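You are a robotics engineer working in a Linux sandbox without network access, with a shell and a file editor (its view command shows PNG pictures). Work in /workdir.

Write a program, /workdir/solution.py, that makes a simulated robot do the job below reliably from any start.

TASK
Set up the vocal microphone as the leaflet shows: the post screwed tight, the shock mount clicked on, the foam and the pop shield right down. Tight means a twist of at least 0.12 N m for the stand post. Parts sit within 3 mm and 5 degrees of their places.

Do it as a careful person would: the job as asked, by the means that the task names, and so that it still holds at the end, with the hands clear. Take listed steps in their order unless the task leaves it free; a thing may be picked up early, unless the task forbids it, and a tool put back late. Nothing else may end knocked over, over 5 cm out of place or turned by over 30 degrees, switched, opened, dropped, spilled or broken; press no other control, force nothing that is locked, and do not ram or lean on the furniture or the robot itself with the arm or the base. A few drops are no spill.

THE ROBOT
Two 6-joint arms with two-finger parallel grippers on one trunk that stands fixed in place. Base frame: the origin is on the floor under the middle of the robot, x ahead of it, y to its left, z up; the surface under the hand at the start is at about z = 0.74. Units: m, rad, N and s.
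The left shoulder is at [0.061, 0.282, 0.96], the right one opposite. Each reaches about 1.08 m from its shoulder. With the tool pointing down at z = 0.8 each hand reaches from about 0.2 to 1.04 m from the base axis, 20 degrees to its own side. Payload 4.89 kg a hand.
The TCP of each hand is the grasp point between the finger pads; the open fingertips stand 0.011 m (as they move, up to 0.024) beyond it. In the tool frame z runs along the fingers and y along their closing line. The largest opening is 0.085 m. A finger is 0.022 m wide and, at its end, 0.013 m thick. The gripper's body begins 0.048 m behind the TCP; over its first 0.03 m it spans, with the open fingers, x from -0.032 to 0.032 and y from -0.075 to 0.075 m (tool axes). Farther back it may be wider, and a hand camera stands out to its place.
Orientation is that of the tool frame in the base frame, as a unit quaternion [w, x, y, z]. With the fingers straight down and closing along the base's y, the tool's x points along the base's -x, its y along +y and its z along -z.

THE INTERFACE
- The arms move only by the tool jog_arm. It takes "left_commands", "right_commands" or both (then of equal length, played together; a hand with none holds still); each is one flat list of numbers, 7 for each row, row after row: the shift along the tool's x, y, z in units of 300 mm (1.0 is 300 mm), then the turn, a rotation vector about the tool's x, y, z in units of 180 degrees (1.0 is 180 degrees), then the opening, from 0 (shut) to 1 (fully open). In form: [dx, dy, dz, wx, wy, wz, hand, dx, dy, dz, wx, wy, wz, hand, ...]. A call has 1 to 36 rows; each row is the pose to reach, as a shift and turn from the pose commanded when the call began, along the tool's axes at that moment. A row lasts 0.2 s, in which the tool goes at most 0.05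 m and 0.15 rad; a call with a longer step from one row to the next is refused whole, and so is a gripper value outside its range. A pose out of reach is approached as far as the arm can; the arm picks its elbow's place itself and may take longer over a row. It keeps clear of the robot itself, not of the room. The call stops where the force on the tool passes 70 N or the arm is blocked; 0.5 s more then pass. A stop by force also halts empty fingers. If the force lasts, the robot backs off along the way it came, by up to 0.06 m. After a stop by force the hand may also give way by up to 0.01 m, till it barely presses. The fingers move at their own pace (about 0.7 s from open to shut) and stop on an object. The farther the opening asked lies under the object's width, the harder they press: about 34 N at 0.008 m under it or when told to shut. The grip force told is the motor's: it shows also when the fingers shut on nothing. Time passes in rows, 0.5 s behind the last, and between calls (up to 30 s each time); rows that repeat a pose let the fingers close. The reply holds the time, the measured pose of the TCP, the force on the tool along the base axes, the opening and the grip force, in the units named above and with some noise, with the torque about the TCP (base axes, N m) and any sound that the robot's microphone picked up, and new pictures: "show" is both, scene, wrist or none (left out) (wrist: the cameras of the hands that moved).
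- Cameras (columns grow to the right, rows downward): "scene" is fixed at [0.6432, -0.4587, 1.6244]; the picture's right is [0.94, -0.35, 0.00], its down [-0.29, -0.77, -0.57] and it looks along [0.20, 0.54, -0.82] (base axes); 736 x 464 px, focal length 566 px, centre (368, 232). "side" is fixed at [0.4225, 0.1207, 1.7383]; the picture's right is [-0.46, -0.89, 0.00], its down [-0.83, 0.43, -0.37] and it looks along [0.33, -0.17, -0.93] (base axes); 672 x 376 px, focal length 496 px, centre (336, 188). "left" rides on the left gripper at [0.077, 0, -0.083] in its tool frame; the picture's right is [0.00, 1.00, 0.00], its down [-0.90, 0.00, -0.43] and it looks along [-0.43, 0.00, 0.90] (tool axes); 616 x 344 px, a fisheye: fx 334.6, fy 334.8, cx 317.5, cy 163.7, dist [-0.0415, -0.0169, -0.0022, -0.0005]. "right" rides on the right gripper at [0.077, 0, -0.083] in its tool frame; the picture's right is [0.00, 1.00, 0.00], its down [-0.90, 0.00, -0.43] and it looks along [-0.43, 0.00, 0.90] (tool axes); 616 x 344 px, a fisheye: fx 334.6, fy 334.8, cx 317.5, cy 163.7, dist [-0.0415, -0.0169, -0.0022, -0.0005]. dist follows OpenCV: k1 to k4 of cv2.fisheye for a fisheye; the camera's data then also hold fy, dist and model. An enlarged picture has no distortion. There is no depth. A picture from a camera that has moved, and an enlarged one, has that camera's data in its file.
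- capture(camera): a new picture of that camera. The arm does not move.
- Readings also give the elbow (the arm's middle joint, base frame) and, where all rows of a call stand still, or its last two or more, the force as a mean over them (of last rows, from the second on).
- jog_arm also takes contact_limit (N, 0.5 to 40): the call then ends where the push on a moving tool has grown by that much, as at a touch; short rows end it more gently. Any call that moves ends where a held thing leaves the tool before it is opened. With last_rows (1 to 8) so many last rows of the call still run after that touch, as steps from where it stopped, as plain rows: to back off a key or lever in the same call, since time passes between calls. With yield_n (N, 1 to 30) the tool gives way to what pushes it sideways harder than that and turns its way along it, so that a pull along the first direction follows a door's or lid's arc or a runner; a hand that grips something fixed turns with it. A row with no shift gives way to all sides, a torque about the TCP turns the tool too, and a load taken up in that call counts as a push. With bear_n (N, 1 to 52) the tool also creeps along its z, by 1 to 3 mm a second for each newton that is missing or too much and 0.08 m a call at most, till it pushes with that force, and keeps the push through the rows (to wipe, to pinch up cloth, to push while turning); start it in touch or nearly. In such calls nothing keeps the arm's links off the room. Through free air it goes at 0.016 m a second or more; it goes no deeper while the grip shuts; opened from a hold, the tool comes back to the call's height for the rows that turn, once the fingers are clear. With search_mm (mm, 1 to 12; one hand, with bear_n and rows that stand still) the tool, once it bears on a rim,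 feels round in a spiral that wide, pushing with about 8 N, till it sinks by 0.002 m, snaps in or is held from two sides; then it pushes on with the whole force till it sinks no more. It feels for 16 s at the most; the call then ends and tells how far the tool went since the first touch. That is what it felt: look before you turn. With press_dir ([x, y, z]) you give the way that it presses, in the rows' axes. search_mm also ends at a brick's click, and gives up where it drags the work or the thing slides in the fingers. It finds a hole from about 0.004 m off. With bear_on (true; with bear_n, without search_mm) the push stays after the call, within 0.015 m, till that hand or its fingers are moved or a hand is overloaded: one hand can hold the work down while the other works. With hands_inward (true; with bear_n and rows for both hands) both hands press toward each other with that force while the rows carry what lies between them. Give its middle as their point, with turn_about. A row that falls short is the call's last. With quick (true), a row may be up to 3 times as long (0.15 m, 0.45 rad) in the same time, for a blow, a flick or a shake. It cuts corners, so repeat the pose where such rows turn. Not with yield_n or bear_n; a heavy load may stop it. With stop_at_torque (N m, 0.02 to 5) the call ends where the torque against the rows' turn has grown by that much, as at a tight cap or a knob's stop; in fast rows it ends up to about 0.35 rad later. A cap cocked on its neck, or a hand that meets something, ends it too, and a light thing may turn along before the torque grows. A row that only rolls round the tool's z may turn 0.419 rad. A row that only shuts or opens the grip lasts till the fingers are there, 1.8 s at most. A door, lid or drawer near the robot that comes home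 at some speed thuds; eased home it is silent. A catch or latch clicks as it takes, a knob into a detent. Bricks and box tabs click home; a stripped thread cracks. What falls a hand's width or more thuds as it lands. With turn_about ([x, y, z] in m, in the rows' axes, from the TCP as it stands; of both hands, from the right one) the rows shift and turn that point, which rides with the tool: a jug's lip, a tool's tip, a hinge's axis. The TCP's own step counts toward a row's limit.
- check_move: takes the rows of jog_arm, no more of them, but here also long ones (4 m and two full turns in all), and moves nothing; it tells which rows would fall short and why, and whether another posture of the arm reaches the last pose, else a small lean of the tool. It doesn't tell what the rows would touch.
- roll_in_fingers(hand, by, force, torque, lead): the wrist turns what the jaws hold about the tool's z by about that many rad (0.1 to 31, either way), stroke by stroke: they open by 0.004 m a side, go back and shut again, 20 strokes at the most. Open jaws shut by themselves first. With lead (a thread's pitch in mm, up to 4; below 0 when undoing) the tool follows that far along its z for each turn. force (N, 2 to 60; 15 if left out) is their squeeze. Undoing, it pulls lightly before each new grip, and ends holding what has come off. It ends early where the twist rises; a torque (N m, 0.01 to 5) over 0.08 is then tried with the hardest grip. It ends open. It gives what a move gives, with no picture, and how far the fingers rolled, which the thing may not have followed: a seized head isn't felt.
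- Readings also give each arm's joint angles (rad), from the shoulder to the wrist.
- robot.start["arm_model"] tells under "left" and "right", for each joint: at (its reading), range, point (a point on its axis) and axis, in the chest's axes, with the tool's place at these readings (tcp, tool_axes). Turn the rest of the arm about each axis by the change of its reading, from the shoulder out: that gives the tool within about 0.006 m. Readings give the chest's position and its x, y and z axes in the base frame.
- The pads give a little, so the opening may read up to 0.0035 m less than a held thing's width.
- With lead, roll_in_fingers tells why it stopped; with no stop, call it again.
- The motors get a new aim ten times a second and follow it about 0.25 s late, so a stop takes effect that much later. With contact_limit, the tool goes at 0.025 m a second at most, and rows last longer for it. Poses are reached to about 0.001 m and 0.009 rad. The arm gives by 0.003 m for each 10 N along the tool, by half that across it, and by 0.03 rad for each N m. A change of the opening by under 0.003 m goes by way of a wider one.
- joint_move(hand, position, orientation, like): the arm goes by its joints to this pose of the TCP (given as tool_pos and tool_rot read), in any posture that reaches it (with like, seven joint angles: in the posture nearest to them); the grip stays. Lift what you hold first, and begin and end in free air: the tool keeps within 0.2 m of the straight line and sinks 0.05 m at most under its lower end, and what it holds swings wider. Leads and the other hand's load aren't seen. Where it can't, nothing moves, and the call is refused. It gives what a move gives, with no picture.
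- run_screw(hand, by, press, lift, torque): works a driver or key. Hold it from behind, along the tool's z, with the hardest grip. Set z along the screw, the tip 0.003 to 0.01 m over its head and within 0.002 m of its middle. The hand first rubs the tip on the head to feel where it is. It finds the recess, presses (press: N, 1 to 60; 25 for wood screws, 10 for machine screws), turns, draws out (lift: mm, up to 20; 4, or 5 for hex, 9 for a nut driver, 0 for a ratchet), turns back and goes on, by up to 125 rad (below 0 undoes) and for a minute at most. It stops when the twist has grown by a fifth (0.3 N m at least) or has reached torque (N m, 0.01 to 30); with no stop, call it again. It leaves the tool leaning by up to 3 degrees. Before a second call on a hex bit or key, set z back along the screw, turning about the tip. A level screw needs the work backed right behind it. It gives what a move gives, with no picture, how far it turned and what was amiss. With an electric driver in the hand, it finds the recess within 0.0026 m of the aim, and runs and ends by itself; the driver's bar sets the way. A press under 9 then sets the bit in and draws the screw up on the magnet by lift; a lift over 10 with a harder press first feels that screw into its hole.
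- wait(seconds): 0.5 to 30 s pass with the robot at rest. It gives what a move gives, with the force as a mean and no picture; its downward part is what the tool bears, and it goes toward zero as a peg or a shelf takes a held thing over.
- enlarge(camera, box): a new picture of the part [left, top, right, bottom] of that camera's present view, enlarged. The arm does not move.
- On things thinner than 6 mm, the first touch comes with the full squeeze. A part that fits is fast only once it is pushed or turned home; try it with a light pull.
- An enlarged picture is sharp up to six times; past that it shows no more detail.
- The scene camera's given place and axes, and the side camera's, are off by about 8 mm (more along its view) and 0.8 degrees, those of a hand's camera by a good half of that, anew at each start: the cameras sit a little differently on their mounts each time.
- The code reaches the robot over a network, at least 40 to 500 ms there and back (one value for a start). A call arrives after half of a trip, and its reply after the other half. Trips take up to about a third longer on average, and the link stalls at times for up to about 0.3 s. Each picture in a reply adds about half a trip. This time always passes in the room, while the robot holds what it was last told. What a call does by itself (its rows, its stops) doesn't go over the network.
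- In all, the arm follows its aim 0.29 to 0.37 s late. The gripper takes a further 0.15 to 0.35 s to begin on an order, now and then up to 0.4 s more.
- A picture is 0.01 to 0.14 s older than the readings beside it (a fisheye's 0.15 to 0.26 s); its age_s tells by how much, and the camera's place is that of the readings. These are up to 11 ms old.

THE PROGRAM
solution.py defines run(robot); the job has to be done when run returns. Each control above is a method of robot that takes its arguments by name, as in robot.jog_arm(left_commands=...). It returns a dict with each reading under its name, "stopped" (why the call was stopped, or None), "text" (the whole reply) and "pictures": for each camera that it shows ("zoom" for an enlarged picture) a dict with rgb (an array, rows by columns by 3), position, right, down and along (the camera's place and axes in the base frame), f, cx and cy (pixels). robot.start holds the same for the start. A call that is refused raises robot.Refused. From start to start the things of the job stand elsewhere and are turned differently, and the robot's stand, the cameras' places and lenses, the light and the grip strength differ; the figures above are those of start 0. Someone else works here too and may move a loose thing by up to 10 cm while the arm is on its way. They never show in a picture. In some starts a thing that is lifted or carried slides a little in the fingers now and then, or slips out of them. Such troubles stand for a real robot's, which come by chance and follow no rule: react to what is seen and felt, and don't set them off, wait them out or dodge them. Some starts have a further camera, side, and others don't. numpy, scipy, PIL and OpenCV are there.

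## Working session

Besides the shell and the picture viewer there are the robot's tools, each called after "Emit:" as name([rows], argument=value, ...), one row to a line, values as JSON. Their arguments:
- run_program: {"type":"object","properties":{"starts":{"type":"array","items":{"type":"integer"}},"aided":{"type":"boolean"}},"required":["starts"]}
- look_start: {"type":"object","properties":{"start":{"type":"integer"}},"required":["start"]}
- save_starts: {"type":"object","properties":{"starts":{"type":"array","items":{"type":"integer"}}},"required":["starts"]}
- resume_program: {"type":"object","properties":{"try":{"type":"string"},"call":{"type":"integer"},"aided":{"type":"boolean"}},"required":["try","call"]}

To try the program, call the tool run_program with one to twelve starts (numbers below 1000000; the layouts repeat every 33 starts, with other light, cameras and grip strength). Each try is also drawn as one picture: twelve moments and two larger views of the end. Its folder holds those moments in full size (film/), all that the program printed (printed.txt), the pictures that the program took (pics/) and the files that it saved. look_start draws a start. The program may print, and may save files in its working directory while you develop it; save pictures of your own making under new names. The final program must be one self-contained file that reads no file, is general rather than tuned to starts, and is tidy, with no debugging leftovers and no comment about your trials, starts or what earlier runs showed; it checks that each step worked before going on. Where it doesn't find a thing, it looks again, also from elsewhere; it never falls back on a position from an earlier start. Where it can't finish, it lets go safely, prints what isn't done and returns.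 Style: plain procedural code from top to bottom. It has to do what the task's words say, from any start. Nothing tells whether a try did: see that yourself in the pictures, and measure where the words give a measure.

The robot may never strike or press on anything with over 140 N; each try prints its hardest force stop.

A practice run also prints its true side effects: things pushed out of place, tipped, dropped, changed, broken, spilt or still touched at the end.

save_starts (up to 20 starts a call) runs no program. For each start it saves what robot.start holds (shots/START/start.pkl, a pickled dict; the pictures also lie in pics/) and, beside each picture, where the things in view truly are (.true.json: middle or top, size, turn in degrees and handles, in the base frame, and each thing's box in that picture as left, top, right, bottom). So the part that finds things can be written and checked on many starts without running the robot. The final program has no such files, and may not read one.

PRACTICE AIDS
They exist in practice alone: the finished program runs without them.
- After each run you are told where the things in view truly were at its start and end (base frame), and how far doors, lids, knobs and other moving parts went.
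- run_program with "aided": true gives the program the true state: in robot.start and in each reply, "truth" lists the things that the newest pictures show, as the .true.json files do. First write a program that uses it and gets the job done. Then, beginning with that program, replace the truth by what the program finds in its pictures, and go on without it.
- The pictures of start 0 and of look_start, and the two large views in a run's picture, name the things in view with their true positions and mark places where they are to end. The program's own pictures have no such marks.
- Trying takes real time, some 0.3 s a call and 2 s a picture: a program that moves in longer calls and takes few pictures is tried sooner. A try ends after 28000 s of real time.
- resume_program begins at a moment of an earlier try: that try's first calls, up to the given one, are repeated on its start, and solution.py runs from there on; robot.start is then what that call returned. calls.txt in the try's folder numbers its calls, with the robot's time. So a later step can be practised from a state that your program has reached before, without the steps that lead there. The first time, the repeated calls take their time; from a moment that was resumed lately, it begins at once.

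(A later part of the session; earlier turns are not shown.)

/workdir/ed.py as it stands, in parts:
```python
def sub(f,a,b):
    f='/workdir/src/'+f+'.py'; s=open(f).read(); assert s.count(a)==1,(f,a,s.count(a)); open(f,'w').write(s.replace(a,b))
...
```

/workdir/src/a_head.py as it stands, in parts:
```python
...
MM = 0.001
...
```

```bash
cd /workdir && cat src/m_run.py && cat trial3.py && cat mk_test.py && cat ed.py
```

```text
# ---------------------------------------------------------------- the job

def new_cell(robot):
    """All that the program knows of the robot and the table."""
    cell = SimpleNamespace(
        robot=robot, reading=dict(robot.start), rng=np.random.default_rng(0), calibrated=False, mapped=False,
        doubt=0.0, false_leads=0, aim={},
        offset={hand: np.zeros(3) for hand in SIDE}, mounting={hand: np.eye(4) for hand in SIDE}, lens={},
        opening={hand: FULL_OPENING for hand in SIDE}, held={hand: None for hand in SIDE},
        board=frame_of(np.r_[(WORK_LOW + WORK_HIGH) / 2, BOARD_TOP]), clutter=np.zeros((0, 3)), fixtures=[],
        poses={}, missing=set(), fitted=[])
    for hand in SIDE:
        cell.aim[hand] = tool_of(cell, hand)
        view = make_view(robot.start['pictures'][hand], hand, [])
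        cell.lens[hand] = SimpleNamespace(frame=inv(tool_of(cell, hand)) @ view.told, focal=view.focal,
                                          centre=view.centre, size=np.array(view.rgb.shape[1::-1]))
    return cell


def draw_back(cell):
    """Takes both hands out of the work, letting go of anything that they do not carry."""
    for hand in sorted(SIDE, key=lambda side: bool(cell.held[side])):
        tool = tool_of(cell, hand)
        if cell.held[hand]:
            if tool[2, 3] < 1.1:
                slide(cell, hand, raised(tool, 0.04), step=0.01)
        elif cell.opening[hand] < FULL_OPENING and apart(tool, parking_pose(hand)) > 0.02:
            if joint_margin(joints_for(hand, backed(tool, APPROACH))) > 0:
                let_go(cell, hand)
    for hand in sorted(SIDE, key=lambda side: cell.opening[side] < FULL_OPENING):
        park(cell, hand)


def put_on(cell, part):
    """Fetches a part, slides it on, lets go and looks at it; tells whether a click was heard."""
    hand = holder_of(cell, part) or pick_up(cell, part)
    if seating_for(cell, hand) is None:
        handover = choose_handover(cell, hand)
        if handover is None:
            set_down(cell, hand)
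            raise Trouble(f'the {part.name} has to be picked up in another way')
        hand_over(cell, hand, *handover)
        hand = OTHER[hand]
    clicked = insert(cell, hand, part)
    if part is POST:
        start_thread(cell, hand)
    let_go(cell, hand)
    inspect(cell, hand, part)
    return clicked


def sits_within(cell, part, gap, lean):
    pose = on_seat(cell, part)
    return pose[2, 3] < gap and tilt_of(pose) < lean


def fit_part(cell, part):
    """One go at a step, from wherever it stands; ends with the part checked on its seat."""
    clicked = False
    if holder_of(cell, part) or not has_entered(cell, part):
        clicked = put_on(cell, part)
    if part is POST:
        inspect(cell, screw_down(cell), part)
    elif part is SHIELD:
        if not sits_within(cell, part, 2 * MM, 5 * DEGREE):
            put_on(cell, part)
        for rest_lean in np.array([0.85, 0.85, 1, 0.75, 1]) * DEGREE:
            if tilt_of(on_seat(cell, part)) > GOOD_LEAN:
                inspect(cell, straighten(cell, rest_lean), part)
    elif not sits_within(cell, part, 1.5 * MM, 5 * DEGREE) or (part is MOUNT and not clicked):
        inspect(cell, press_home(cell, part), part)
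    if not sits_within(cell, part, 2 * MM, GOOD_LEAN if part is SHIELD else 4.5 * DEGREE):
        raise Trouble(f'the {part.name} is not right down and upright')


def complete_step(cell):
    """Tries the next step several times, looking around anew after each trouble; tells whether it is done."""
    vain_searches = 0
    for attempt in range(9):
        part = STEPS[len(cell.fitted)]
        try:
            if attempt:
                draw_back(cell)
            for hand, held in cell.held.items():
                if held and (held.part is not part or attempt in (3, 6)):
                    set_down(cell, hand)
            if attempt or not cell.calibrated or part.name in cell.missing:
                look_around(cell, part)
            cell.doubt = 0.7 * max(attempt - 1, 0)
            fit_part(cell, part)
            cell.fitted.append(part)
            print(f'The {part.name} is on.')
            return True
        except (Trouble, cell.robot.Refused) as trouble:
            print(f'Trouble: {trouble}')
            vain_searches += part.name in cell.missing
            if vain_searches == 3:
                break
    return False


def run(robot):
    cell = new_cell(robot)
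    for hand in SIDE:
        tool = tool_of(cell, hand)
        slide(cell, hand, raised(tool, max(1.1 - tool[2, 3], 0)))
    for _ in range(2 * len(STEPS)):
        if len(cell.fitted) == len(STEPS) or not complete_step(cell):
            break
    if len(cell.fitted) < len(STEPS):
        print('Not done:', ', '.join(part.name for part in STEPS[len(cell.fitted):]))
    try:
        for hand in SIDE:
            if cell.held[hand]:
                set_down(cell, hand)
        draw_back(cell)
    except (Trouble, robot.Refused) as trouble:
        print(f'Trouble while clearing the hands: {trouble}')

_reach = reach_over
def test(cell):
    global reach_over
    cell.fitted.pop()
    for pitch in (0, 30, 45, 60):
        def reach_over(cell, part, tools, opening):
            return _reach(cell, part, [t for t in tools if abs(180 - tilt_of(t) / DEGREE - pitch) < 3], opening)
        out = []
        for k in range(4):
            try:
                hand = straighten(cell, 0.85 * DEGREE); inspect(cell, hand, SHIELD); p = on_seat(cell, SHIELD)
                out.append('%s %.1f/%.1f/%.1f' % (hand[0], p[0, 2] / DEGREE, p[1, 2] / DEGREE, np.arctan(p[1, 0] / p[0, 0]) / DEGREE))
            except (Trouble, cell.robot.Refused) as t:
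                out.append(str(t)[:150]); draw_back(cell); break
        _b.print(pitch, out)
    draw_back(cell)
# usage: mk_test.py RUN CELL BODYFILE  -> solution.py that resumes from that cell
import sys,os,pickle,re
run,n,body=sys.argv[1:4]
os.system('python /workdir/build.py')
t=pickle.load(open(f'/workdir/runs/{run}/cell{n}.pkl','rb'))['reading']['time_s']
calls=[(int(l.split()[0]),float(l.split()[1])) for l in open(f'/workdir/runs/{run}/calls.txt') if re.match(r'\d',l)]
k=max(i for i,s in calls if s<=t+0.05)
L=[l for l in open(f'/workdir/runs/{run}/calls.txt') if re.match(r'\d',l)]
while k<len(L) and 'enlarge' in L[k]: k+=1
print('time',t,'resume at call',k)
open('/workdir/solution.py','a').write(f'''
def _run(robot):
    cell = SimpleNamespace(**_pk.load(open('/workdir/runs/{run}/cell{n}.pkl', 'rb')))
    by = {{p.name: p for p in PARTS}}; cell.fitted = [by[p.name] for p in cell.fitted]; cell.robot = robot
    for h in cell.held.values():
        if h: h.part = by[h.part.name]
    _S['cell'] = cell
    test(cell)
'''+open(body).read())
def sub(f,a,b):
    f='/workdir/src/'+f+'.py'; s=open(f).read(); assert s.count(a)==1,(f,a,s.count(a)); open(f,'w').write(s.replace(a,b))
def between(f,a,b,new):
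    f='/workdir/src/'+f+'.py'; s=open(f).read(); i=s.index(a); j=s.index(b,i) if b else len(s); open(f,'w').write(s[:i]+new+s[j:])
```

```bash
cd /workdir && python -c "
from ed import *
sub('k_mate','(-np.sign(pitch) * 11 * MM, 0','(np.sign(pitch) * 11 * MM, 0')
" && python mk_test.py 047_start1020 5 trial3.py && cat src/h_move.py && cat src/a_head.py
```

```text
1851 lines
time 526.3 resume at call 220

# ---------------------------------------------------------------- what stands where

def holder_of(cell, part):
    return next((hand for hand in SIDE if cell.held[hand] and cell.held[hand].part is part), None)


def standing_shapes(cell, leave_out=()):
    """The pieces of the parts that are in no hand, and the pop shield's holder."""
    return cell.fixtures + [piece for part in PARTS if part.name in cell.poses and part.name not in leave_out
                            for piece in placed(part.shape, cell.poses[part.name])]


def tool_of(cell, hand):
    w, x, y, z = cell.reading[f'{hand}_tool_rot']
    return frame_of(cell.offset[hand] + cell.reading[f'{hand}_tool_pos'], Rotation.from_quat([x, y, z, w]).as_matrix())


def aim_of(cell, hand):
    """Where the tool was last sent; it stands up to a millimetre and half a degree off that."""
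    return frame_of(cell.offset[hand]) @ cell.aim[hand]


def bare_hand(opening):
    return fingers(opening) + HOUSING + CAMERA_BOX


def hand_shape(cell, hand):
    """The gripper and what it holds, in the tool frame."""
    held = cell.held[hand]
    return bare_hand(cell.reading[f'{hand}_opening']) + (placed(held.part.shape, held.pose) if held else [])


def surroundings(cell, hand=None, leave_out=()):
    """What an arm has to keep off; the other arm counts only where the hand is named."""
    points, balls = [cell.clutter, surface_points(standing_shapes(cell, leave_out))], np.zeros((1, 3))
    if hand:
        tool = tool_of(cell, OTHER[hand])
        points.append(surface_points(placed(hand_shape(cell, OTHER[hand]), tool), 0.012))
        balls = arm_balls(arm_chain(OTHER[hand], joints_for(OTHER[hand], tool))[1])
    return SimpleNamespace(tree=cKDTree(np.concatenate(points)), balls=balls)


def clearance(cell, around, hand, tool, shape):
    """How far the arm, with this shape at its end, stays from the things around and from the ground."""
    balls, pieces = arm_balls(arm_chain(hand, joints_for(hand, tool))[1]), placed(shape, tool)
    gaps = [around.tree.query(balls, distance_upper_bound=0.2)[0].min() - 0.07, cdist(balls, around.balls).min() - 0.14,
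            distance_to(pieces, around.balls).min() - 0.07, 0.05]
    for piece in pieces:
        near = around.tree.query_ball_point(to_world(piece.frame, piece.middle), norm(piece.half) + 0.05)
        if near:
            gaps.append(distance_to([piece], around.tree.data[near]).min())
    corners = corners_of(pieces)
    gaps.append(distance_to(KEEP_OUT, corners).min())
    return np.array([min(gaps), min((corners[:, 2] - ground_at(cell, corners)).min(), balls[:, 2].min() - 0.81)])


# ---------------------------------------------------------------- moving

def jog(cell, hand, tools, **options):
    """Plays tool poses as rows, and makes sure that the hand still holds what it held."""
    back = inv(aim_of(cell, hand))
    rows = [np.r_[(back @ tool)[:3, 3] / 0.3, turn_of(back @ tool) / np.pi, cell.opening[hand] / FULL_OPENING]
            for tool in tools]
    reply = cell.robot.jog_arm(**{f'{hand}_commands': np.concatenate(rows).tolist()}, **options)
    cell.reading.update(reply)
    error = inv(tools[-1]) @ tool_of(cell, hand)
    # A small miss is the arm's own coarseness; a larger one means that its aim lies elsewhere.
    shift, turn = (miss if norm(miss) > coarseness else miss / 4
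                   for miss, coarseness in ((error[:3, 3], 1.2 * MM), (turn_of(error), 0.009)))
    cell.aim[hand] = frame_of(-cell.offset[hand]) @ tools[-1] @ motion(shift, turn)
    for side, held in cell.held.items():
        if held and cell.reading[f'{side}_opening'] < held.width / 2:
            cell.held[side] = None
            raise Trouble(f'the {held.part.name} has slipped out of the fingers')
    return reply


def follow(cell, hand, tools, rest=2, **options):
    """Plays any number of tool poses; each call ends with some rows in which the arm comes to rest."""
    for first in range(0, len(tools), 34):
        rows = tools[first:first + 34]
        reply = jog(cell, hand, rows + rows[-1:] * rest, **options)
        if reply['stopped']:
            break
    return reply


def slide(cell, hand, goal, step=0.03, **options):
    """Moves the tool along a straight line."""
    start = aim_of(cell, hand)
    shift, turn = to_local(start, goal[:3, 3]), turn_of(inv(start) @ goal)
    count = int(max(norm(shift) / step, norm(turn) / 0.1)) + 1
    return follow(cell, hand, [start @ motion(shift * k / count, turn * k / count) for k in range(1, count + 1)],
                  **options)


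def approach(cell, hand, goal):
    """Slides slowly to a pose close to things, and stops at the first touch."""
    stopped = slide(cell, hand, goal, step=5 * MM, contact_limit=4)['stopped']
    print('   reach', ((tool_of(cell, hand) - goal)[:3, 3] / MM).round(1), (turn_of(inv(goal) @ tool_of(cell, hand)) / MM).round(0))  # dbg
    if not stopped and apart(tool_of(cell, hand), goal) > 1.2 * MM:
        stopped = slide(cell, hand, goal)['stopped']
        print('   reach2', ((tool_of(cell, hand) - goal)[:3, 3] / MM).round(1))  # dbg
    if stopped or apart(tool_of(cell, hand), goal) > 3 * MM:
        raise Trouble(f'the {hand} hand falls short of its goal: {stopped}')


def set_opening(cell, hand, opening):
    cell.opening[hand] = min(opening, FULL_OPENING)
    jog(cell, hand, [aim_of(cell, hand)] * 2)


def joint_path(hand, stops):
    """Tool poses, a row apart, on the way through some sets of joint angles."""
    tools = []
    for start, end in zip(stops, stops[1:]):
        probes = [arm_chain(hand, joints)[0] for joints in np.linspace(start, end, 9)]
        pace = max(max(apart(a, b) / 0.04, angle_between(a, b) / 0.125) for a, b in zip(probes, probes[1:]))
        tools += [arm_chain(hand, joints)[0] for joints in np.linspace(start, end, int(8 * pace) + 2)[1:]]
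    return tools


def parking_pose(hand):
    return motion((0.42, 0.48 * SIDE[hand], 1.15), (0, np.pi, 0))


def plan_path(cell, hand, goal):
    """A free way to the goal, or None: straight, over the top, by the parking pose or by a random detour."""
    around, shape, start = surroundings(cell, hand), hand_shape(cell, hand), tool_of(cell, hand)
    ends = [joints_for(hand, tool) for tool in (start, goal)]
    if joint_margin(ends[1]) < 0:
        return None
    room = np.array([clearance(cell, around, hand, tool, shape).min() for tool in (start, goal)])

    def roomy(tool):
        # Less room is accepted only close to an end that has less itself.
        away = np.array([apart(end, tool) + 0.1 * angle_between(end, tool) for end in (start, goal)])
        return clearance(cell, around, hand, tool, shape).min() > min(0.03, *(room + away / 8 - 3 * MM))

    steps = [(0, 0), (0, 0.06), (0, 0.13), (0.08, 0.08), (0, 0.22), (0.1, 0.2)]
    overs = [[joints_for(hand, raised(backed(end, back), rise)) for end, (back, rise) in zip((start, goal), pair)]
             for pair in sorted(product(steps, repeat=2), key=np.sum)[1:]]
    detours = [[]] + overs + [[first, joints_for(hand, parking_pose(hand)), last] for first, last in overs]
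    for size in np.linspace(0.1, 0.5, 120):
        detours.append([end + (cell.rng.normal(size=6) * [0.7, 0.7, 1, 1, 1, 1.5] - [0, 0.7, 0, 0, 0, 0]) * size
                        for end in ends])
    for detour in detours:
        if all(joint_margin(joints) > 0 and roomy(arm_chain(hand, joints)[0]) for joints in detour):
            tools = joint_path(hand, [ends[0], *detour, ends[1]])
            if all(map(roomy, tools[2::4] + tools[::4] + tools[1::2])):
                return tools
    return None


def travel(cell, hand, goal, path=None):
    path = path or plan_path(cell, hand, goal)
    if path is None:
        raise Trouble(f'the {hand} arm has no free way')
    reply = follow(cell, hand, path)
    if reply['stopped'] or apart(tool_of(cell, hand), goal) > 0.015:
        raise Trouble(f'the {hand} arm did not arrive: {reply["stopped"]}')


def park(cell, hand):
    """Takes a hand out of the way; the other one goes first where it leaves no way free."""
    if apart(tool_of(cell, hand), parking_pose(hand)) > 0.02:
        path = plan_path(cell, hand, parking_pose(hand))
        if path is None:
            travel(cell, OTHER[hand], parking_pose(OTHER[hand]))
        travel(cell, hand, parking_pose(hand), path)
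"""Sets up the vocal microphone: post, shock mount, microphone, foam and pop shield.

The hand cameras are calibrated on the grid of the work board, and the parts are found by
matching their shapes to the pictures. For each part one hand works while the other watches.
"""
from itertools import combinations, product
from types import SimpleNamespace

import cv2
import numpy as np
from numpy.linalg import inv, norm
from scipy import ndimage
from scipy.spatial import cKDTree
from scipy.spatial.distance import cdist
from scipy.spatial.transform import Rotation

MM = 0.001
DEGREE = np.pi / 180
UP = np.array([0.0, 0.0, 1.0])
TABLE_TOP, BOARD_TOP = 0.740, 0.752
BOARD_HALF = np.array([0.175, 0.180])
GRID_PITCH = 0.05
WORK_LOW, WORK_HIGH = np.array([0.46, -0.48]), np.array([1.10, 0.54])


class Trouble(Exception):
    """A step did not go as planned."""


# ---------------------------------------------------------------- frames

def unit(v):
    return v / np.maximum(norm(v, axis=-1, keepdims=True), 1e-12)


def frame_of(position=(0, 0, 0), axes=np.eye(3)):
    frame = np.eye(4)
    frame[:3, :3], frame[:3, 3] = axes, position
    return frame


def motion(shift=(0, 0, 0), turn=(0, 0, 0)):
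    return frame_of(shift, cv2.Rodrigues(np.array(turn, float))[0])


def spun(angle):
    return motion(turn=UP * angle)


def raised(frame, height):
    return frame_of(UP * height) @ frame


def backed(frame, distance):
    return frame @ frame_of(-UP * distance)


def turn_of(frame):
    return Rotation.from_matrix(frame[:3, :3]).as_rotvec()


def apart(a, b):
    return norm(a[:3, 3] - b[:3, 3])


def angle_between(a, b):
    return norm(turn_of(inv(a) @ b))


def tilt_of(frame):
    return np.arccos(np.clip(frame[2, 2], -1, 1))


def along_axis(position, axis):
    """A frame with the given z axis, whose x axis points as far up as it can."""
    x = UP - axis * axis[2] if abs(axis[2]) < 0.9999 else np.array([1.0, 0, 0]) - axis * axis[0]
    return frame_of(position, np.c_[unit(x), np.cross(axis, unit(x)), axis])


def to_world(frame, points):
    return points @ frame[:3, :3].T + frame[:3, 3]


def to_local(frame, points):
    return (points - frame[:3, 3]) @ frame[:3, :3]


def lattice(*ranges):
    return np.stack(np.meshgrid(*ranges, indexing='ij'), -1)


def directions(count):
    """Directions spread evenly over the sphere."""
    z = 1 - 2 * (np.arange(count) + 0.5) / count
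    angle = np.arange(count) * np.pi * (3 - np.sqrt(5))
    return np.c_[np.sqrt(1 - z * z) * np.cos(angle), np.sqrt(1 - z * z) * np.sin(angle), z]


def level_directions(count):
    angle = np.arange(count) * 2 * np.pi / count
    return np.c_[np.cos(angle), np.sin(angle), 0 * angle]
```

Emit:
resume_program(try="047_start1020", call=220)

```text
start 1020: the program ran to its end; ended at 1134 s after 219 calls; force stops 0; side effects: none; picture: runs/056_start1020/film.png
truly, at the start (base frame, m): round stand base middle [0.647, 0.173, 0.769], turned 173.0 degrees; vocal microphone middle [0.908, -0.03, 0.814], turned -80.0 degrees; foam windscreen middle [0.765, -0.121, 0.774], turned 85.0 degrees; pop shield middle [0.804, 0.274, 0.864], turned -88.0 degrees; stand post middle [0.673, 0.0, 0.79], turned 102.0 degrees; shock mount middle [0.768, -0.002, 0.778], turned 23.0 degrees; synthesiser tuning knob middle [0.725, -0.237, 0.803], turned to -0.0 degrees (shut -135.0, open 135.0); synthesiser speed knob middle [0.725, -0.309, 0.803], turned to -0.0 degrees (shut -135.0, open 135.0); desk synthesiser middle [0.673, -0.345, 0.769], turned -90.0 degrees; synthesiser brightness knob middle [0.725, -0.381, 0.803], turned to -0.0 degrees (shut -135.0, open 135.0); synthesiser loudness knob middle [0.725, -0.453, 0.803], turned to -0.0 degrees (shut -135.0, open 135.0); microphone work board middle [0.749, 0.125, 0.757], turned -88.0 degrees; purple patch plug middle [0.826, -0.223, 0.746], turned -90.0 degrees; blue patch plug middle [0.826, -0.187, 0.746], turned -90.0 degrees; purple patch plug middle [0.826, -0.257, 0.746], turned -90.0 degrees; blue patch plug middle [0.826, -0.153, 0.746], turned -90.0 degrees
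truly, at the end (base frame, m): round stand base middle [0.646, 0.174, 0.769], turned 172.0 degrees; vocal microphone middle [0.646, 0.173, 0.92], turned -57.0 degrees; foam windscreen middle [0.646, 0.174, 0.962], turned -147.0 degrees; pop shield middle [0.704, 0.166, 0.88], turned 172.0 degrees; stand post middle [0.646, 0.174, 0.811], turned 86.0 degrees; shock mount middle [0.646, 0.174, 0.859], turned 106.0 degrees
truly, parts that move: synthesiser tuning knob turns from -135 (shut) to 135 (open) degrees: -0 at the start, -0 to -0 on the way, -0 at the end; synthesiser speed knob turns from -135 (shut) to 135 (open) degrees: -0 at the start, -0 to -0 on the way, -0 at the end; synthesiser brightness knob turns from -135 (shut) to 135 (open) degrees: -0 at the start, -0 to -0 on the way, -0 at the end; synthesiser loudness knob turns from -135 (shut) to 135 (open) degrees: -0 at the start, -0 to -0 on the way, -0 at the end
0 ['l 0.0/-0.2/0.0', 'l -1.2/-0.2/0.3', 'l 0.9/-0.2/0.0', 'l -0.7/-0.2/0.4']
30 ['r 0.7/-0.1/0.5', 'r -0.7/-0.0/0.0', 'r 0.7/-0.2/0.5', 'r -0.8/-0.1/0.0']
45 ['r 1.1/-0.0/0.5', 'r 3.0/-0.0/0.6', 'r -0.9/0.1/-0.1', 'r 0.7/-0.0/0.3']
60 ['r -0.7/0.0/0.2', 'r -2.9/-0.0/0.2', 'r 3.1/-0.1/0.7', 'r -0.9/0.0/-0.1']
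real 527 s
```

```bash
cd /workdir && cat src/j_grasp.py && grep -a "straighten\|inspect" runs/056_start1020/log.txt | head -60
```

```text
# ---------------------------------------------------------------- picking a part up

RELEASE_ROOM, APPROACH, HOVER = 0.011, 0.07, 0.035


def pick_openings(width):
    """The wide and the narrow opening with which to reach for a part."""
    return width + min(0.02, 1.5 * width), width + 8 * MM


def spins_of(part):
    """Turns about its axis that leave a part as it is."""
    return [spun(angle * DEGREE) for angle in range(0, 360, 180 if part is SHIELD else 15)]


def cheapest(cell, around, hand, choices, shape):
    """Of several series of tool poses, the least cramped one's cost and number."""
    ranked = []
    for number, tools in enumerate(choices):
        joints = [joints_for(hand, tool) for tool in tools]
        margin = min(map(joint_margin, joints))
        if margin > 0.03:
            yaw, roll = joints[0][4:]
            ranked.append((2 * np.exp(-margin / 0.15) + 0.1 * abs(roll) + 0.3 * abs(yaw - np.pi / 2), number))
    best = (np.inf, None)
    for cost, number in sorted(ranked):
        if cost > best[0]:
            break
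        gaps = np.ones(2)
        for tool in choices[number]:
            gaps = np.minimum(gaps, clearance(cell, around, hand, tool, shape))
            if gaps.min() < 2 * MM:
                break
        else:
            best = min(best, (cost + np.exp(-gaps / [0.012, 0.004]) @ [6, 2], number))
    return best


def best_placing(cell, around, hand, places, rise, grasp, width):
    """Of several poses for a part held by this grasp, the cost of the best one and that pose."""
    choices = [(tool, raised(tool, rise), backed(tool, APPROACH)) for tool in np.array(places) @ grasp]
    cost, number = cheapest(cell, around, hand, choices, bare_hand(width + RELEASE_ROOM))
    return cost, None if number is None else places[number]


def touches(shape, grasp, width):
    return distance_to(shape, to_world(grasp, surface_points(bare_hand(width + 2 * MM), 4 * MM))).min() < 0


def around_seat(cell, part):
    return surroundings(cell, leave_out=[part.name] + [part.on.name] * (part.on is not BASE))


def best_seating(cell, around, hand, part, grasp, width):
    if part.on is not BASE and touches(placed(part.on.shape, inv(part.seat)), grasp, width):
        return np.inf, None
    places = [seat_of(cell, part) @ spin for spin in spins_of(part)]
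    return best_placing(cell, around, hand, places, part.depth + HOVER, grasp, width)


def grasps_for(part):
    """Tool poses in a part's frame, with their costs and widths."""
    grasps = []
    for way in part.grips:
        for pitch, stand_off in product(np.union1d(way.pitches, -way.pitches), way.stand_offs):
            tool = backed(spun(way.facing) @ motion(UP * way.height, (0, np.pi + pitch, 0)), stand_off)
            if not touches(part.shape, tool, way.width):
                grasps.append((way.cost + abs(pitch) + 60 * (stand_off - way.stand_offs[0]), tool, way.width))
    return grasps


def choose_grasp(cell, part):
    """The hand, the spin, the grasp, its width and the opening that suit both the picking and the placing best.
    A grasp from which the part has to be handed over comes last."""
    pose, spins, best = cell.poses[part.name], spins_of(part), (np.inf, None)
    here, there = surroundings(cell, leave_out=[part.name]), around_seat(cell, part)
    options = [(cost + 5 * narrow + cell.doubt * cell.rng.random(), hand, grasp, width, opening)
               for cost, grasp, width in grasps_for(part) for hand in SIDE
               for narrow, opening in enumerate(pick_openings(width))]
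    for cost, hand, grasp, width, opening in sorted(options, key=lambda option: option[0]):
        if cost > best[0]:
            break
        choices = [(tool, backed(tool, APPROACH / 2), backed(tool, APPROACH), raised(tool, 0.06))
                   for tool in (pose @ spin @ grasp for spin in spins)]
        picking, number = cheapest(cell, here, hand, choices, bare_hand(opening) + fingers(width))
        if cost + picking < best[0]:
            total = cost + picking + min(best_seating(cell, there, hand, part, grasp, width)[0], 15)
            best = min(best, (total, (hand, spins[number], grasp, width, opening)), key=lambda entry: entry[0])
    if best[1] is None:
        raise Trouble(f'no hand can get at the {part.name}')
    print('DEBUG grasp', part.name, best[1][0], 'cost', round(best[0], 2), 'pitch', round(180 - tilt_of(best[1][2]) / DEGREE), (best[1][2][:3, 3] / MM).round(), round(best[1][4] / MM))
    return best[1]


def examine(cell, part):
    """Looks closely, from three sides, at a part that does not stand upright, and refines its pose."""
    corners = corners_of(placed(part.shape, cell.poses[part.name]))
    middle, radius = (corners.min(0) + corners.max(0)) / 2, norm(np.ptp(corners, axis=0)) / 2 + 0.02
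    hand, views = 'left' if middle[1] > 0 else 'right', []
    park(cell, OTHER[hand])
    for across in level_directions(6)[:3]:
        watch(cell, hand, middle, max(radius, 0.1), across, rises=(0.8, 1.0, 1.2))
        views.append(look(cell, hand, middle, radius))
    pose, share, _ = settle(cell, views, part, cell.poses[part.name], standing_shapes(cell, [part.name]), 5 * MM)
    print('DEBUG examined', part.name, pose[:3, 3].round(4), round(tilt_of(pose) / DEGREE), round(share, 2), _)
    if share < 0.5:
        cell.false_leads += 1
        raise Trouble(f'the {part.name} is not where it seemed to be')
    cell.poses[part.name] = pose


def check_loose(cell, hand, part, target):
    """Looks at a loose part from just before it, and refines its pose."""
    pose = cell.poses[part.name]
    lean = 1e-5 if tilt_of(pose) < 1e-3 else 0.02
    pose, share, _ = fit([look(cell, hand, target, 0.09)], part.shape, pose, standing_shapes(cell, [part.name]),
                         frame_of(target), [4 * MM, 4 * MM, lean / 40, lean, lean, 4 * lean], 5 * MM)
    print('DEBUG close', part.name, ((pose - cell.poses[part.name])[:3, 3] / MM).round(1), round(share, 2), _)
    if share < 0.35:
        raise Trouble(f'the {part.name} is no longer where it was')
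    cell.poses[part.name] = pose


def grip_part(cell, hand, part, pose, grasp, width, origin):
    """Reaches for a part that has this pose, and closes the fingers on it."""
    approach(cell, hand, pose @ grasp)
    set_opening(cell, hand, 0)
    if not -min(5 * MM, width / 2) < cell.reading[f'{hand}_opening'] - width < 2.5 * MM:
        raise Trouble(f'the fingers did not close well on the {part.name}')
    cell.held[hand] = SimpleNamespace(part=part, pose=inv(grasp), width=width, origin=origin)


def pick_up(cell, part):
    if tilt_of(cell.poses[part.name]) > 8 * DEGREE:
        examine(cell, part)
    if part is not SHIELD:
        pose = cell.poses[part.name]
        cell.poses[part.name] = along_axis(pose[:3, 3], pose[:3, 2])
    hand, spin, grasp, width, opening = choose_grasp(cell, part)
    goal = cell.poses[part.name] @ spin @ grasp
    park(cell, OTHER[hand])
    set_opening(cell, hand, opening)
    travel(cell, hand, backed(goal, APPROACH))
    check_loose(cell, hand, part, backed(goal, -0.02)[:3, 3])
    pose = cell.poses[part.name] @ spin
    grip_part(cell, hand, part, pose, grasp, width, pose)
    del cell.poses[part.name]
    slide(cell, hand, raised(pose @ grasp, 0.06), step=0.015)
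    return hand


def measure_held(cell, hand, views):
    """Refines the pose of a part in the fingers, in which it may have slid and swung."""
    held, tool = cell.held[hand], tool_of(cell, hand)
    shape, others, spread = held.part.shape, standing_shapes(cell), [3 * MM, 0.7 * MM, 4 * MM, 0.012, 0.06, 0.015]
    ranges = [(-0.022, 0.022), (-0.015, 0.03), (-0.35, 0.35)]
    fits = [scan(views, shape, tool @ held.pose, others, tool, ranges, spread)]
    # Held by its narrow ring, the shield can also hang a little toward either finger.
    for lean in (-0.015, 0.015) if held.part is SHIELD else ():
        start = tool @ motion(turn=(lean, 0, 0)) @ inv(tool) @ fits[0][0]
        fits.append(fit(views, shape, start, others, tool, spread, 3 * MM))
    pose, share, _ = max(fits, key=share_of)
    print('held', ((pose - tool @ held.pose)[:3, 3] / MM).round(1), round(share, 2), _, end=' ')  # dbg
    if share < 0.4:
        raise Trouble(f'the {held.part.name} is not seen well in the fingers')
    held.pose = inv(tool) @ pose


def let_go(cell, hand):
    """Opens the fingers, at first so little that they still steady the part, and draws the hand back."""
    held, tool = cell.held[hand], tool_of(cell, hand)
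    width = held.width if held else cell.reading[f'{hand}_opening']
    if held:
        cell.poses[held.part.name], cell.held[hand] = tool @ held.pose, None
        set_opening(cell, hand, width + 3 * MM)
    set_opening(cell, hand, width + RELEASE_ROOM)
    slide(cell, hand, backed(tool, APPROACH), step=0.015)


def resting_places(cell, around, part):
    """Poses for a part on the freest spots of the board: upright, and lying with the top toward the robot."""
    piece = part.shape[0]
    spots = to_world(cell.board, lattice(*[np.linspace(-0.12, 0.12, 13)] * 2, [0]).reshape(-1, 3))
    spots = spots[np.argsort(-around.tree.query(spots + UP * 0.02)[0])[:8:2]]
    upright = [frame_of(spot) for spot in spots]
    lying = [along_axis(spot + UP * piece.half[0], way) @ frame_of(-piece.middle)
             for spot in spots for way in level_directions(8) if way[0] < 0.1]
    return [[pose @ spin for pose in poses for spin in spins_of(part)
             if around.tree.query(to_world(pose, corners_of([piece])))[0].min() > 0.012] for poses in (upright, lying)]


def set_down(cell, hand):
    """Sets what the hand holds down on a free spot of the board, or else where it was taken from."""
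    held, around = cell.held[hand], surroundings(cell)
    place = held.origin
    for places in resting_places(cell, around, held.part)[::-1] if held.part is not SHIELD else []:
        best = best_placing(cell, around, hand, places, 0.06, inv(held.pose), held.width)[1] if places else None
        place = place if best is None else best
    goal = place @ inv(held.pose)
    park(cell, OTHER[hand])
    travel(cell, hand, raised(goal, 0.06))
    slide(cell, hand, raised(goal, -5 * MM), step=3 * MM, contact_limit=3)
    let_go(cell, hand)


# ---------------------------------------------------------------- passing a part to the other hand

MEETING_POINT = np.array([0.5, 0.0, 1.15])


def meeting_pose(cell, around, tools, shapes):
    """The best pose in the air for a part on which both hands have these tool poses and shapes, or None."""
    ranked = []
    for axes in Rotation.random(800, cell.rng).as_matrix():
        pose = frame_of(MEETING_POINT, axes) @ frame_of(-sum(tools.values())[:3, 3] / 2)
        margin = min(joint_margin(joints_for(hand, backed(pose @ tools[hand], back)))
                     for hand in SIDE for back in (0, APPROACH))
        if margin > 0.1:
            spread = sum(SIDE[hand] * -(pose @ tools[hand])[1, 2] for hand in SIDE)
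            ranked.append((min(margin, 0.4) + 0.3 * spread, pose))
    for _, pose in sorted(ranked, key=lambda entry: -entry[0])[:20]:
        balls = [arm_balls(arm_chain(hand, joints_for(hand, pose @ tools[hand]))[1]) for hand in SIDE]
        if cdist(*balls).min() > 0.2 and all(clearance(cell, around, hand, backed(pose @ tools[hand], back),
                                                       shapes[hand]).min() > 0.03
                                             for hand in SIDE for back in (0, APPROACH)):
            return pose
    return None


def choose_handover(cell, hand):
    """The other hand's spin, grasp and width with which it can take the held part and put it on,
    and the part's pose in the air for that. None if there is no such grasp."""
    held, taker = cell.held[hand], OTHER[hand]
    part, there, around = held.part, around_seat(cell, held.part), surroundings(cell)
    giving = [piece for back in (0, APPROACH / 2) for opening in (held.width, held.width + RELEASE_ROOM)
              for piece in placed(bare_hand(opening), backed(inv(held.pose), back))]
    options = [(cost + best_seating(cell, there, taker, part, grasp, width)[0], grasp, width)
               for cost, grasp, width in grasps_for(part)]
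    for cost, grasp, width in sorted(options, key=lambda option: option[0]):
        shape = bare_hand(pick_openings(width)[0]) + fingers(width)
        points = surface_points(shape, 6 * MM)
        gaps = [(min(distance_to(giving, to_world(backed(spin @ grasp, back), points)).min()
                     for back in (0, APPROACH / 2)), spin) for spin in spins_of(part) if cost < np.inf]
        for gap, spin in sorted(gaps, key=lambda entry: -entry[0])[:2]:
            tools, shapes = {hand: inv(held.pose), taker: spin @ grasp}, {hand: hand_shape(cell, hand), taker: shape}
            pose = meeting_pose(cell, around, tools, shapes) if gap > 5 * MM else None
            if pose is not None:
                print('DEBUG handover', taker, round(cost, 1), 'pitch', round(180 - tilt_of(grasp) / DEGREE), (grasp[:3, 3] / MM).round(), 'gap', round(gap / MM))
                return spin, grasp, width, pose
    return None


def hand_over(cell, hand, spin, grasp, width, pose):
    """Passes the held part to the other hand in the air."""
    held, taker = cell.held[hand], OTHER[hand]
    park(cell, taker)
    travel(cell, hand, pose @ inv(held.pose))
    set_opening(cell, taker, pick_openings(width)[0])
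    travel(cell, taker, backed(pose @ spin @ grasp, APPROACH))
    measure_held(cell, hand, [look(cell, side, MEETING_POINT, 0.11) for side in SIDE])
    print('DEBUG measured')
    grip_part(cell, taker, held.part, tool_of(cell, hand) @ held.pose @ spin, grasp, width, held.origin @ spin)
    cell.held[hand] = None
    let_go(cell, hand)
[  11  543] straighten left pitch 0 lean 0.0 touch -5.6
[  25  559]  stack [-0.2 -0.1  0. ] 0.81 675 socket 0.1 0.84 80 inspect pop shield [-0.5  0.5  0.1] 0.2 0.81
[  39  580] straighten left pitch 0 lean 0.0 touch -6.0
[  53  596]  stack [0.1 0.  0. ] 0.83 663 socket -0.2 0.83 66 inspect pop shield [-0.2  0.5 -0.3] 1.2 0.83
[  65  614] straighten left pitch 0 lean -1.2 touch -5.6
[  79  630]  stack [-0.1  0.   0. ] 0.8 680 socket -0.0 0.61 74 inspect pop shield [ 0.2  0.6 -0.2] 0.9 0.85
[  92  649] straighten left pitch 0 lean 0.9 touch -5.6
[ 107  664]  stack [-0.1  0.1 -0. ] 0.82 647 socket -0.0 0.87 47 inspect pop shield [-0.3  0.5 -0.5] 0.7 0.83
[ 122  686] straighten right pitch 30 lean -0.7 touch -5.1
[ 143  706]  stack [-0.  -0.1 -0. ] 0.87 612 socket -0.2 0.82 48 inspect pop shield [ 0.5  0.4 -0.4] 0.7 0.85
[ 159  728] straighten right pitch 30 lean 0.7 touch -5.1
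[ 178  746]  stack [ 0. -0.  0.] 0.87 608 socket 0.0 0.88 47 inspect pop shield [ 0.1  0.4 -0.2] 0.7 0.83
[ 193  767] straighten right pitch 30 lean -0.7 touch -5.5
[ 212  786]  stack [-0.  -0.6 -0. ] 0.88 629 socket 0.0 0.89 50 inspect pop shield [ 0.5  0.6 -0.4] 0.7 0.85
[ 228  806] straighten right pitch 30 lean 0.7 touch -5.0
[ 250  824]  stack [ 0.1 -0.9 -0. ] 0.86 607 socket 0.0 0.7 47 inspect pop shield [ 0.1  0.5 -0.5] 0.8 0.81
[ 270  846] straighten right pitch 45 lean -0.8 touch -4.9
[ 289  862]  stack [-0. -0.  0.] 0.88 562 socket -0.1 0.89 46 inspect pop shield [ 0.5  0.6 -0. ] 1.1 0.85
[ 303  883] straighten right pitch 45 lean 1.1 touch -5.7
[ 320  900]  stack [ 0.3  0.1 -0. ] 0.87 560 socket 0.1 0.76 47 inspect pop shield [-0.3  0.5 -0.2] 3.0 0.84
[ 335  920] straighten right pitch 45 lean 3.0 touch -5.3
[ 350  936]  stack [-0.1 -0.2 -0. ] 0.87 568 socket 0.2 0.77 43 inspect pop shield [-0.   0.3 -0.3] 0.9 0.86
[ 366  956] straighten right pitch 45 lean -0.9 touch -5.3
[ 382  973]  stack [ 0.1  0.1 -0. ] 0.87 564 socket -0.0 0.68 46 inspect pop shield [ 0.2  0.5 -0.4] 0.7 0.87
[ 397  992] straighten right pitch 60 lean 0.7 touch -5.1
[ 413 1008]  stack [-0.  -0.4 -0. ] 0.87 536 socket -0.1 0.69 47 inspect pop shield [-0.1  0.3 -0.2] 0.7 0.84
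[ 426 1027] straighten right pitch 60 lean -0.7 touch -5.2
[ 443 1043]  stack [-0.5 -1.2 -0. ] 0.87 533 socket -0.1 0.72 48 inspect pop shield [ 0.3  0.2 -0.3] 2.9 0.86
[ 458 1063] straighten right pitch 60 lean -2.9 touch -5.2
[ 478 1080]  stack [-0.2 -0.2 -0. ] 0.9 543 socket 0.1 0.82 50 inspect pop shield [-0.3  0.6 -0.1] 3.1 0.85
[ 499 1100] straighten right pitch 60 lean 3.1 touch -5.3
[ 518 1117]  stack [-0.1 -0.7  0. ] 0.9 534 socket -0.1 0.9 45 inspect pop shield [ 0.1  0.4 -0.1] 0.9 0.83
```

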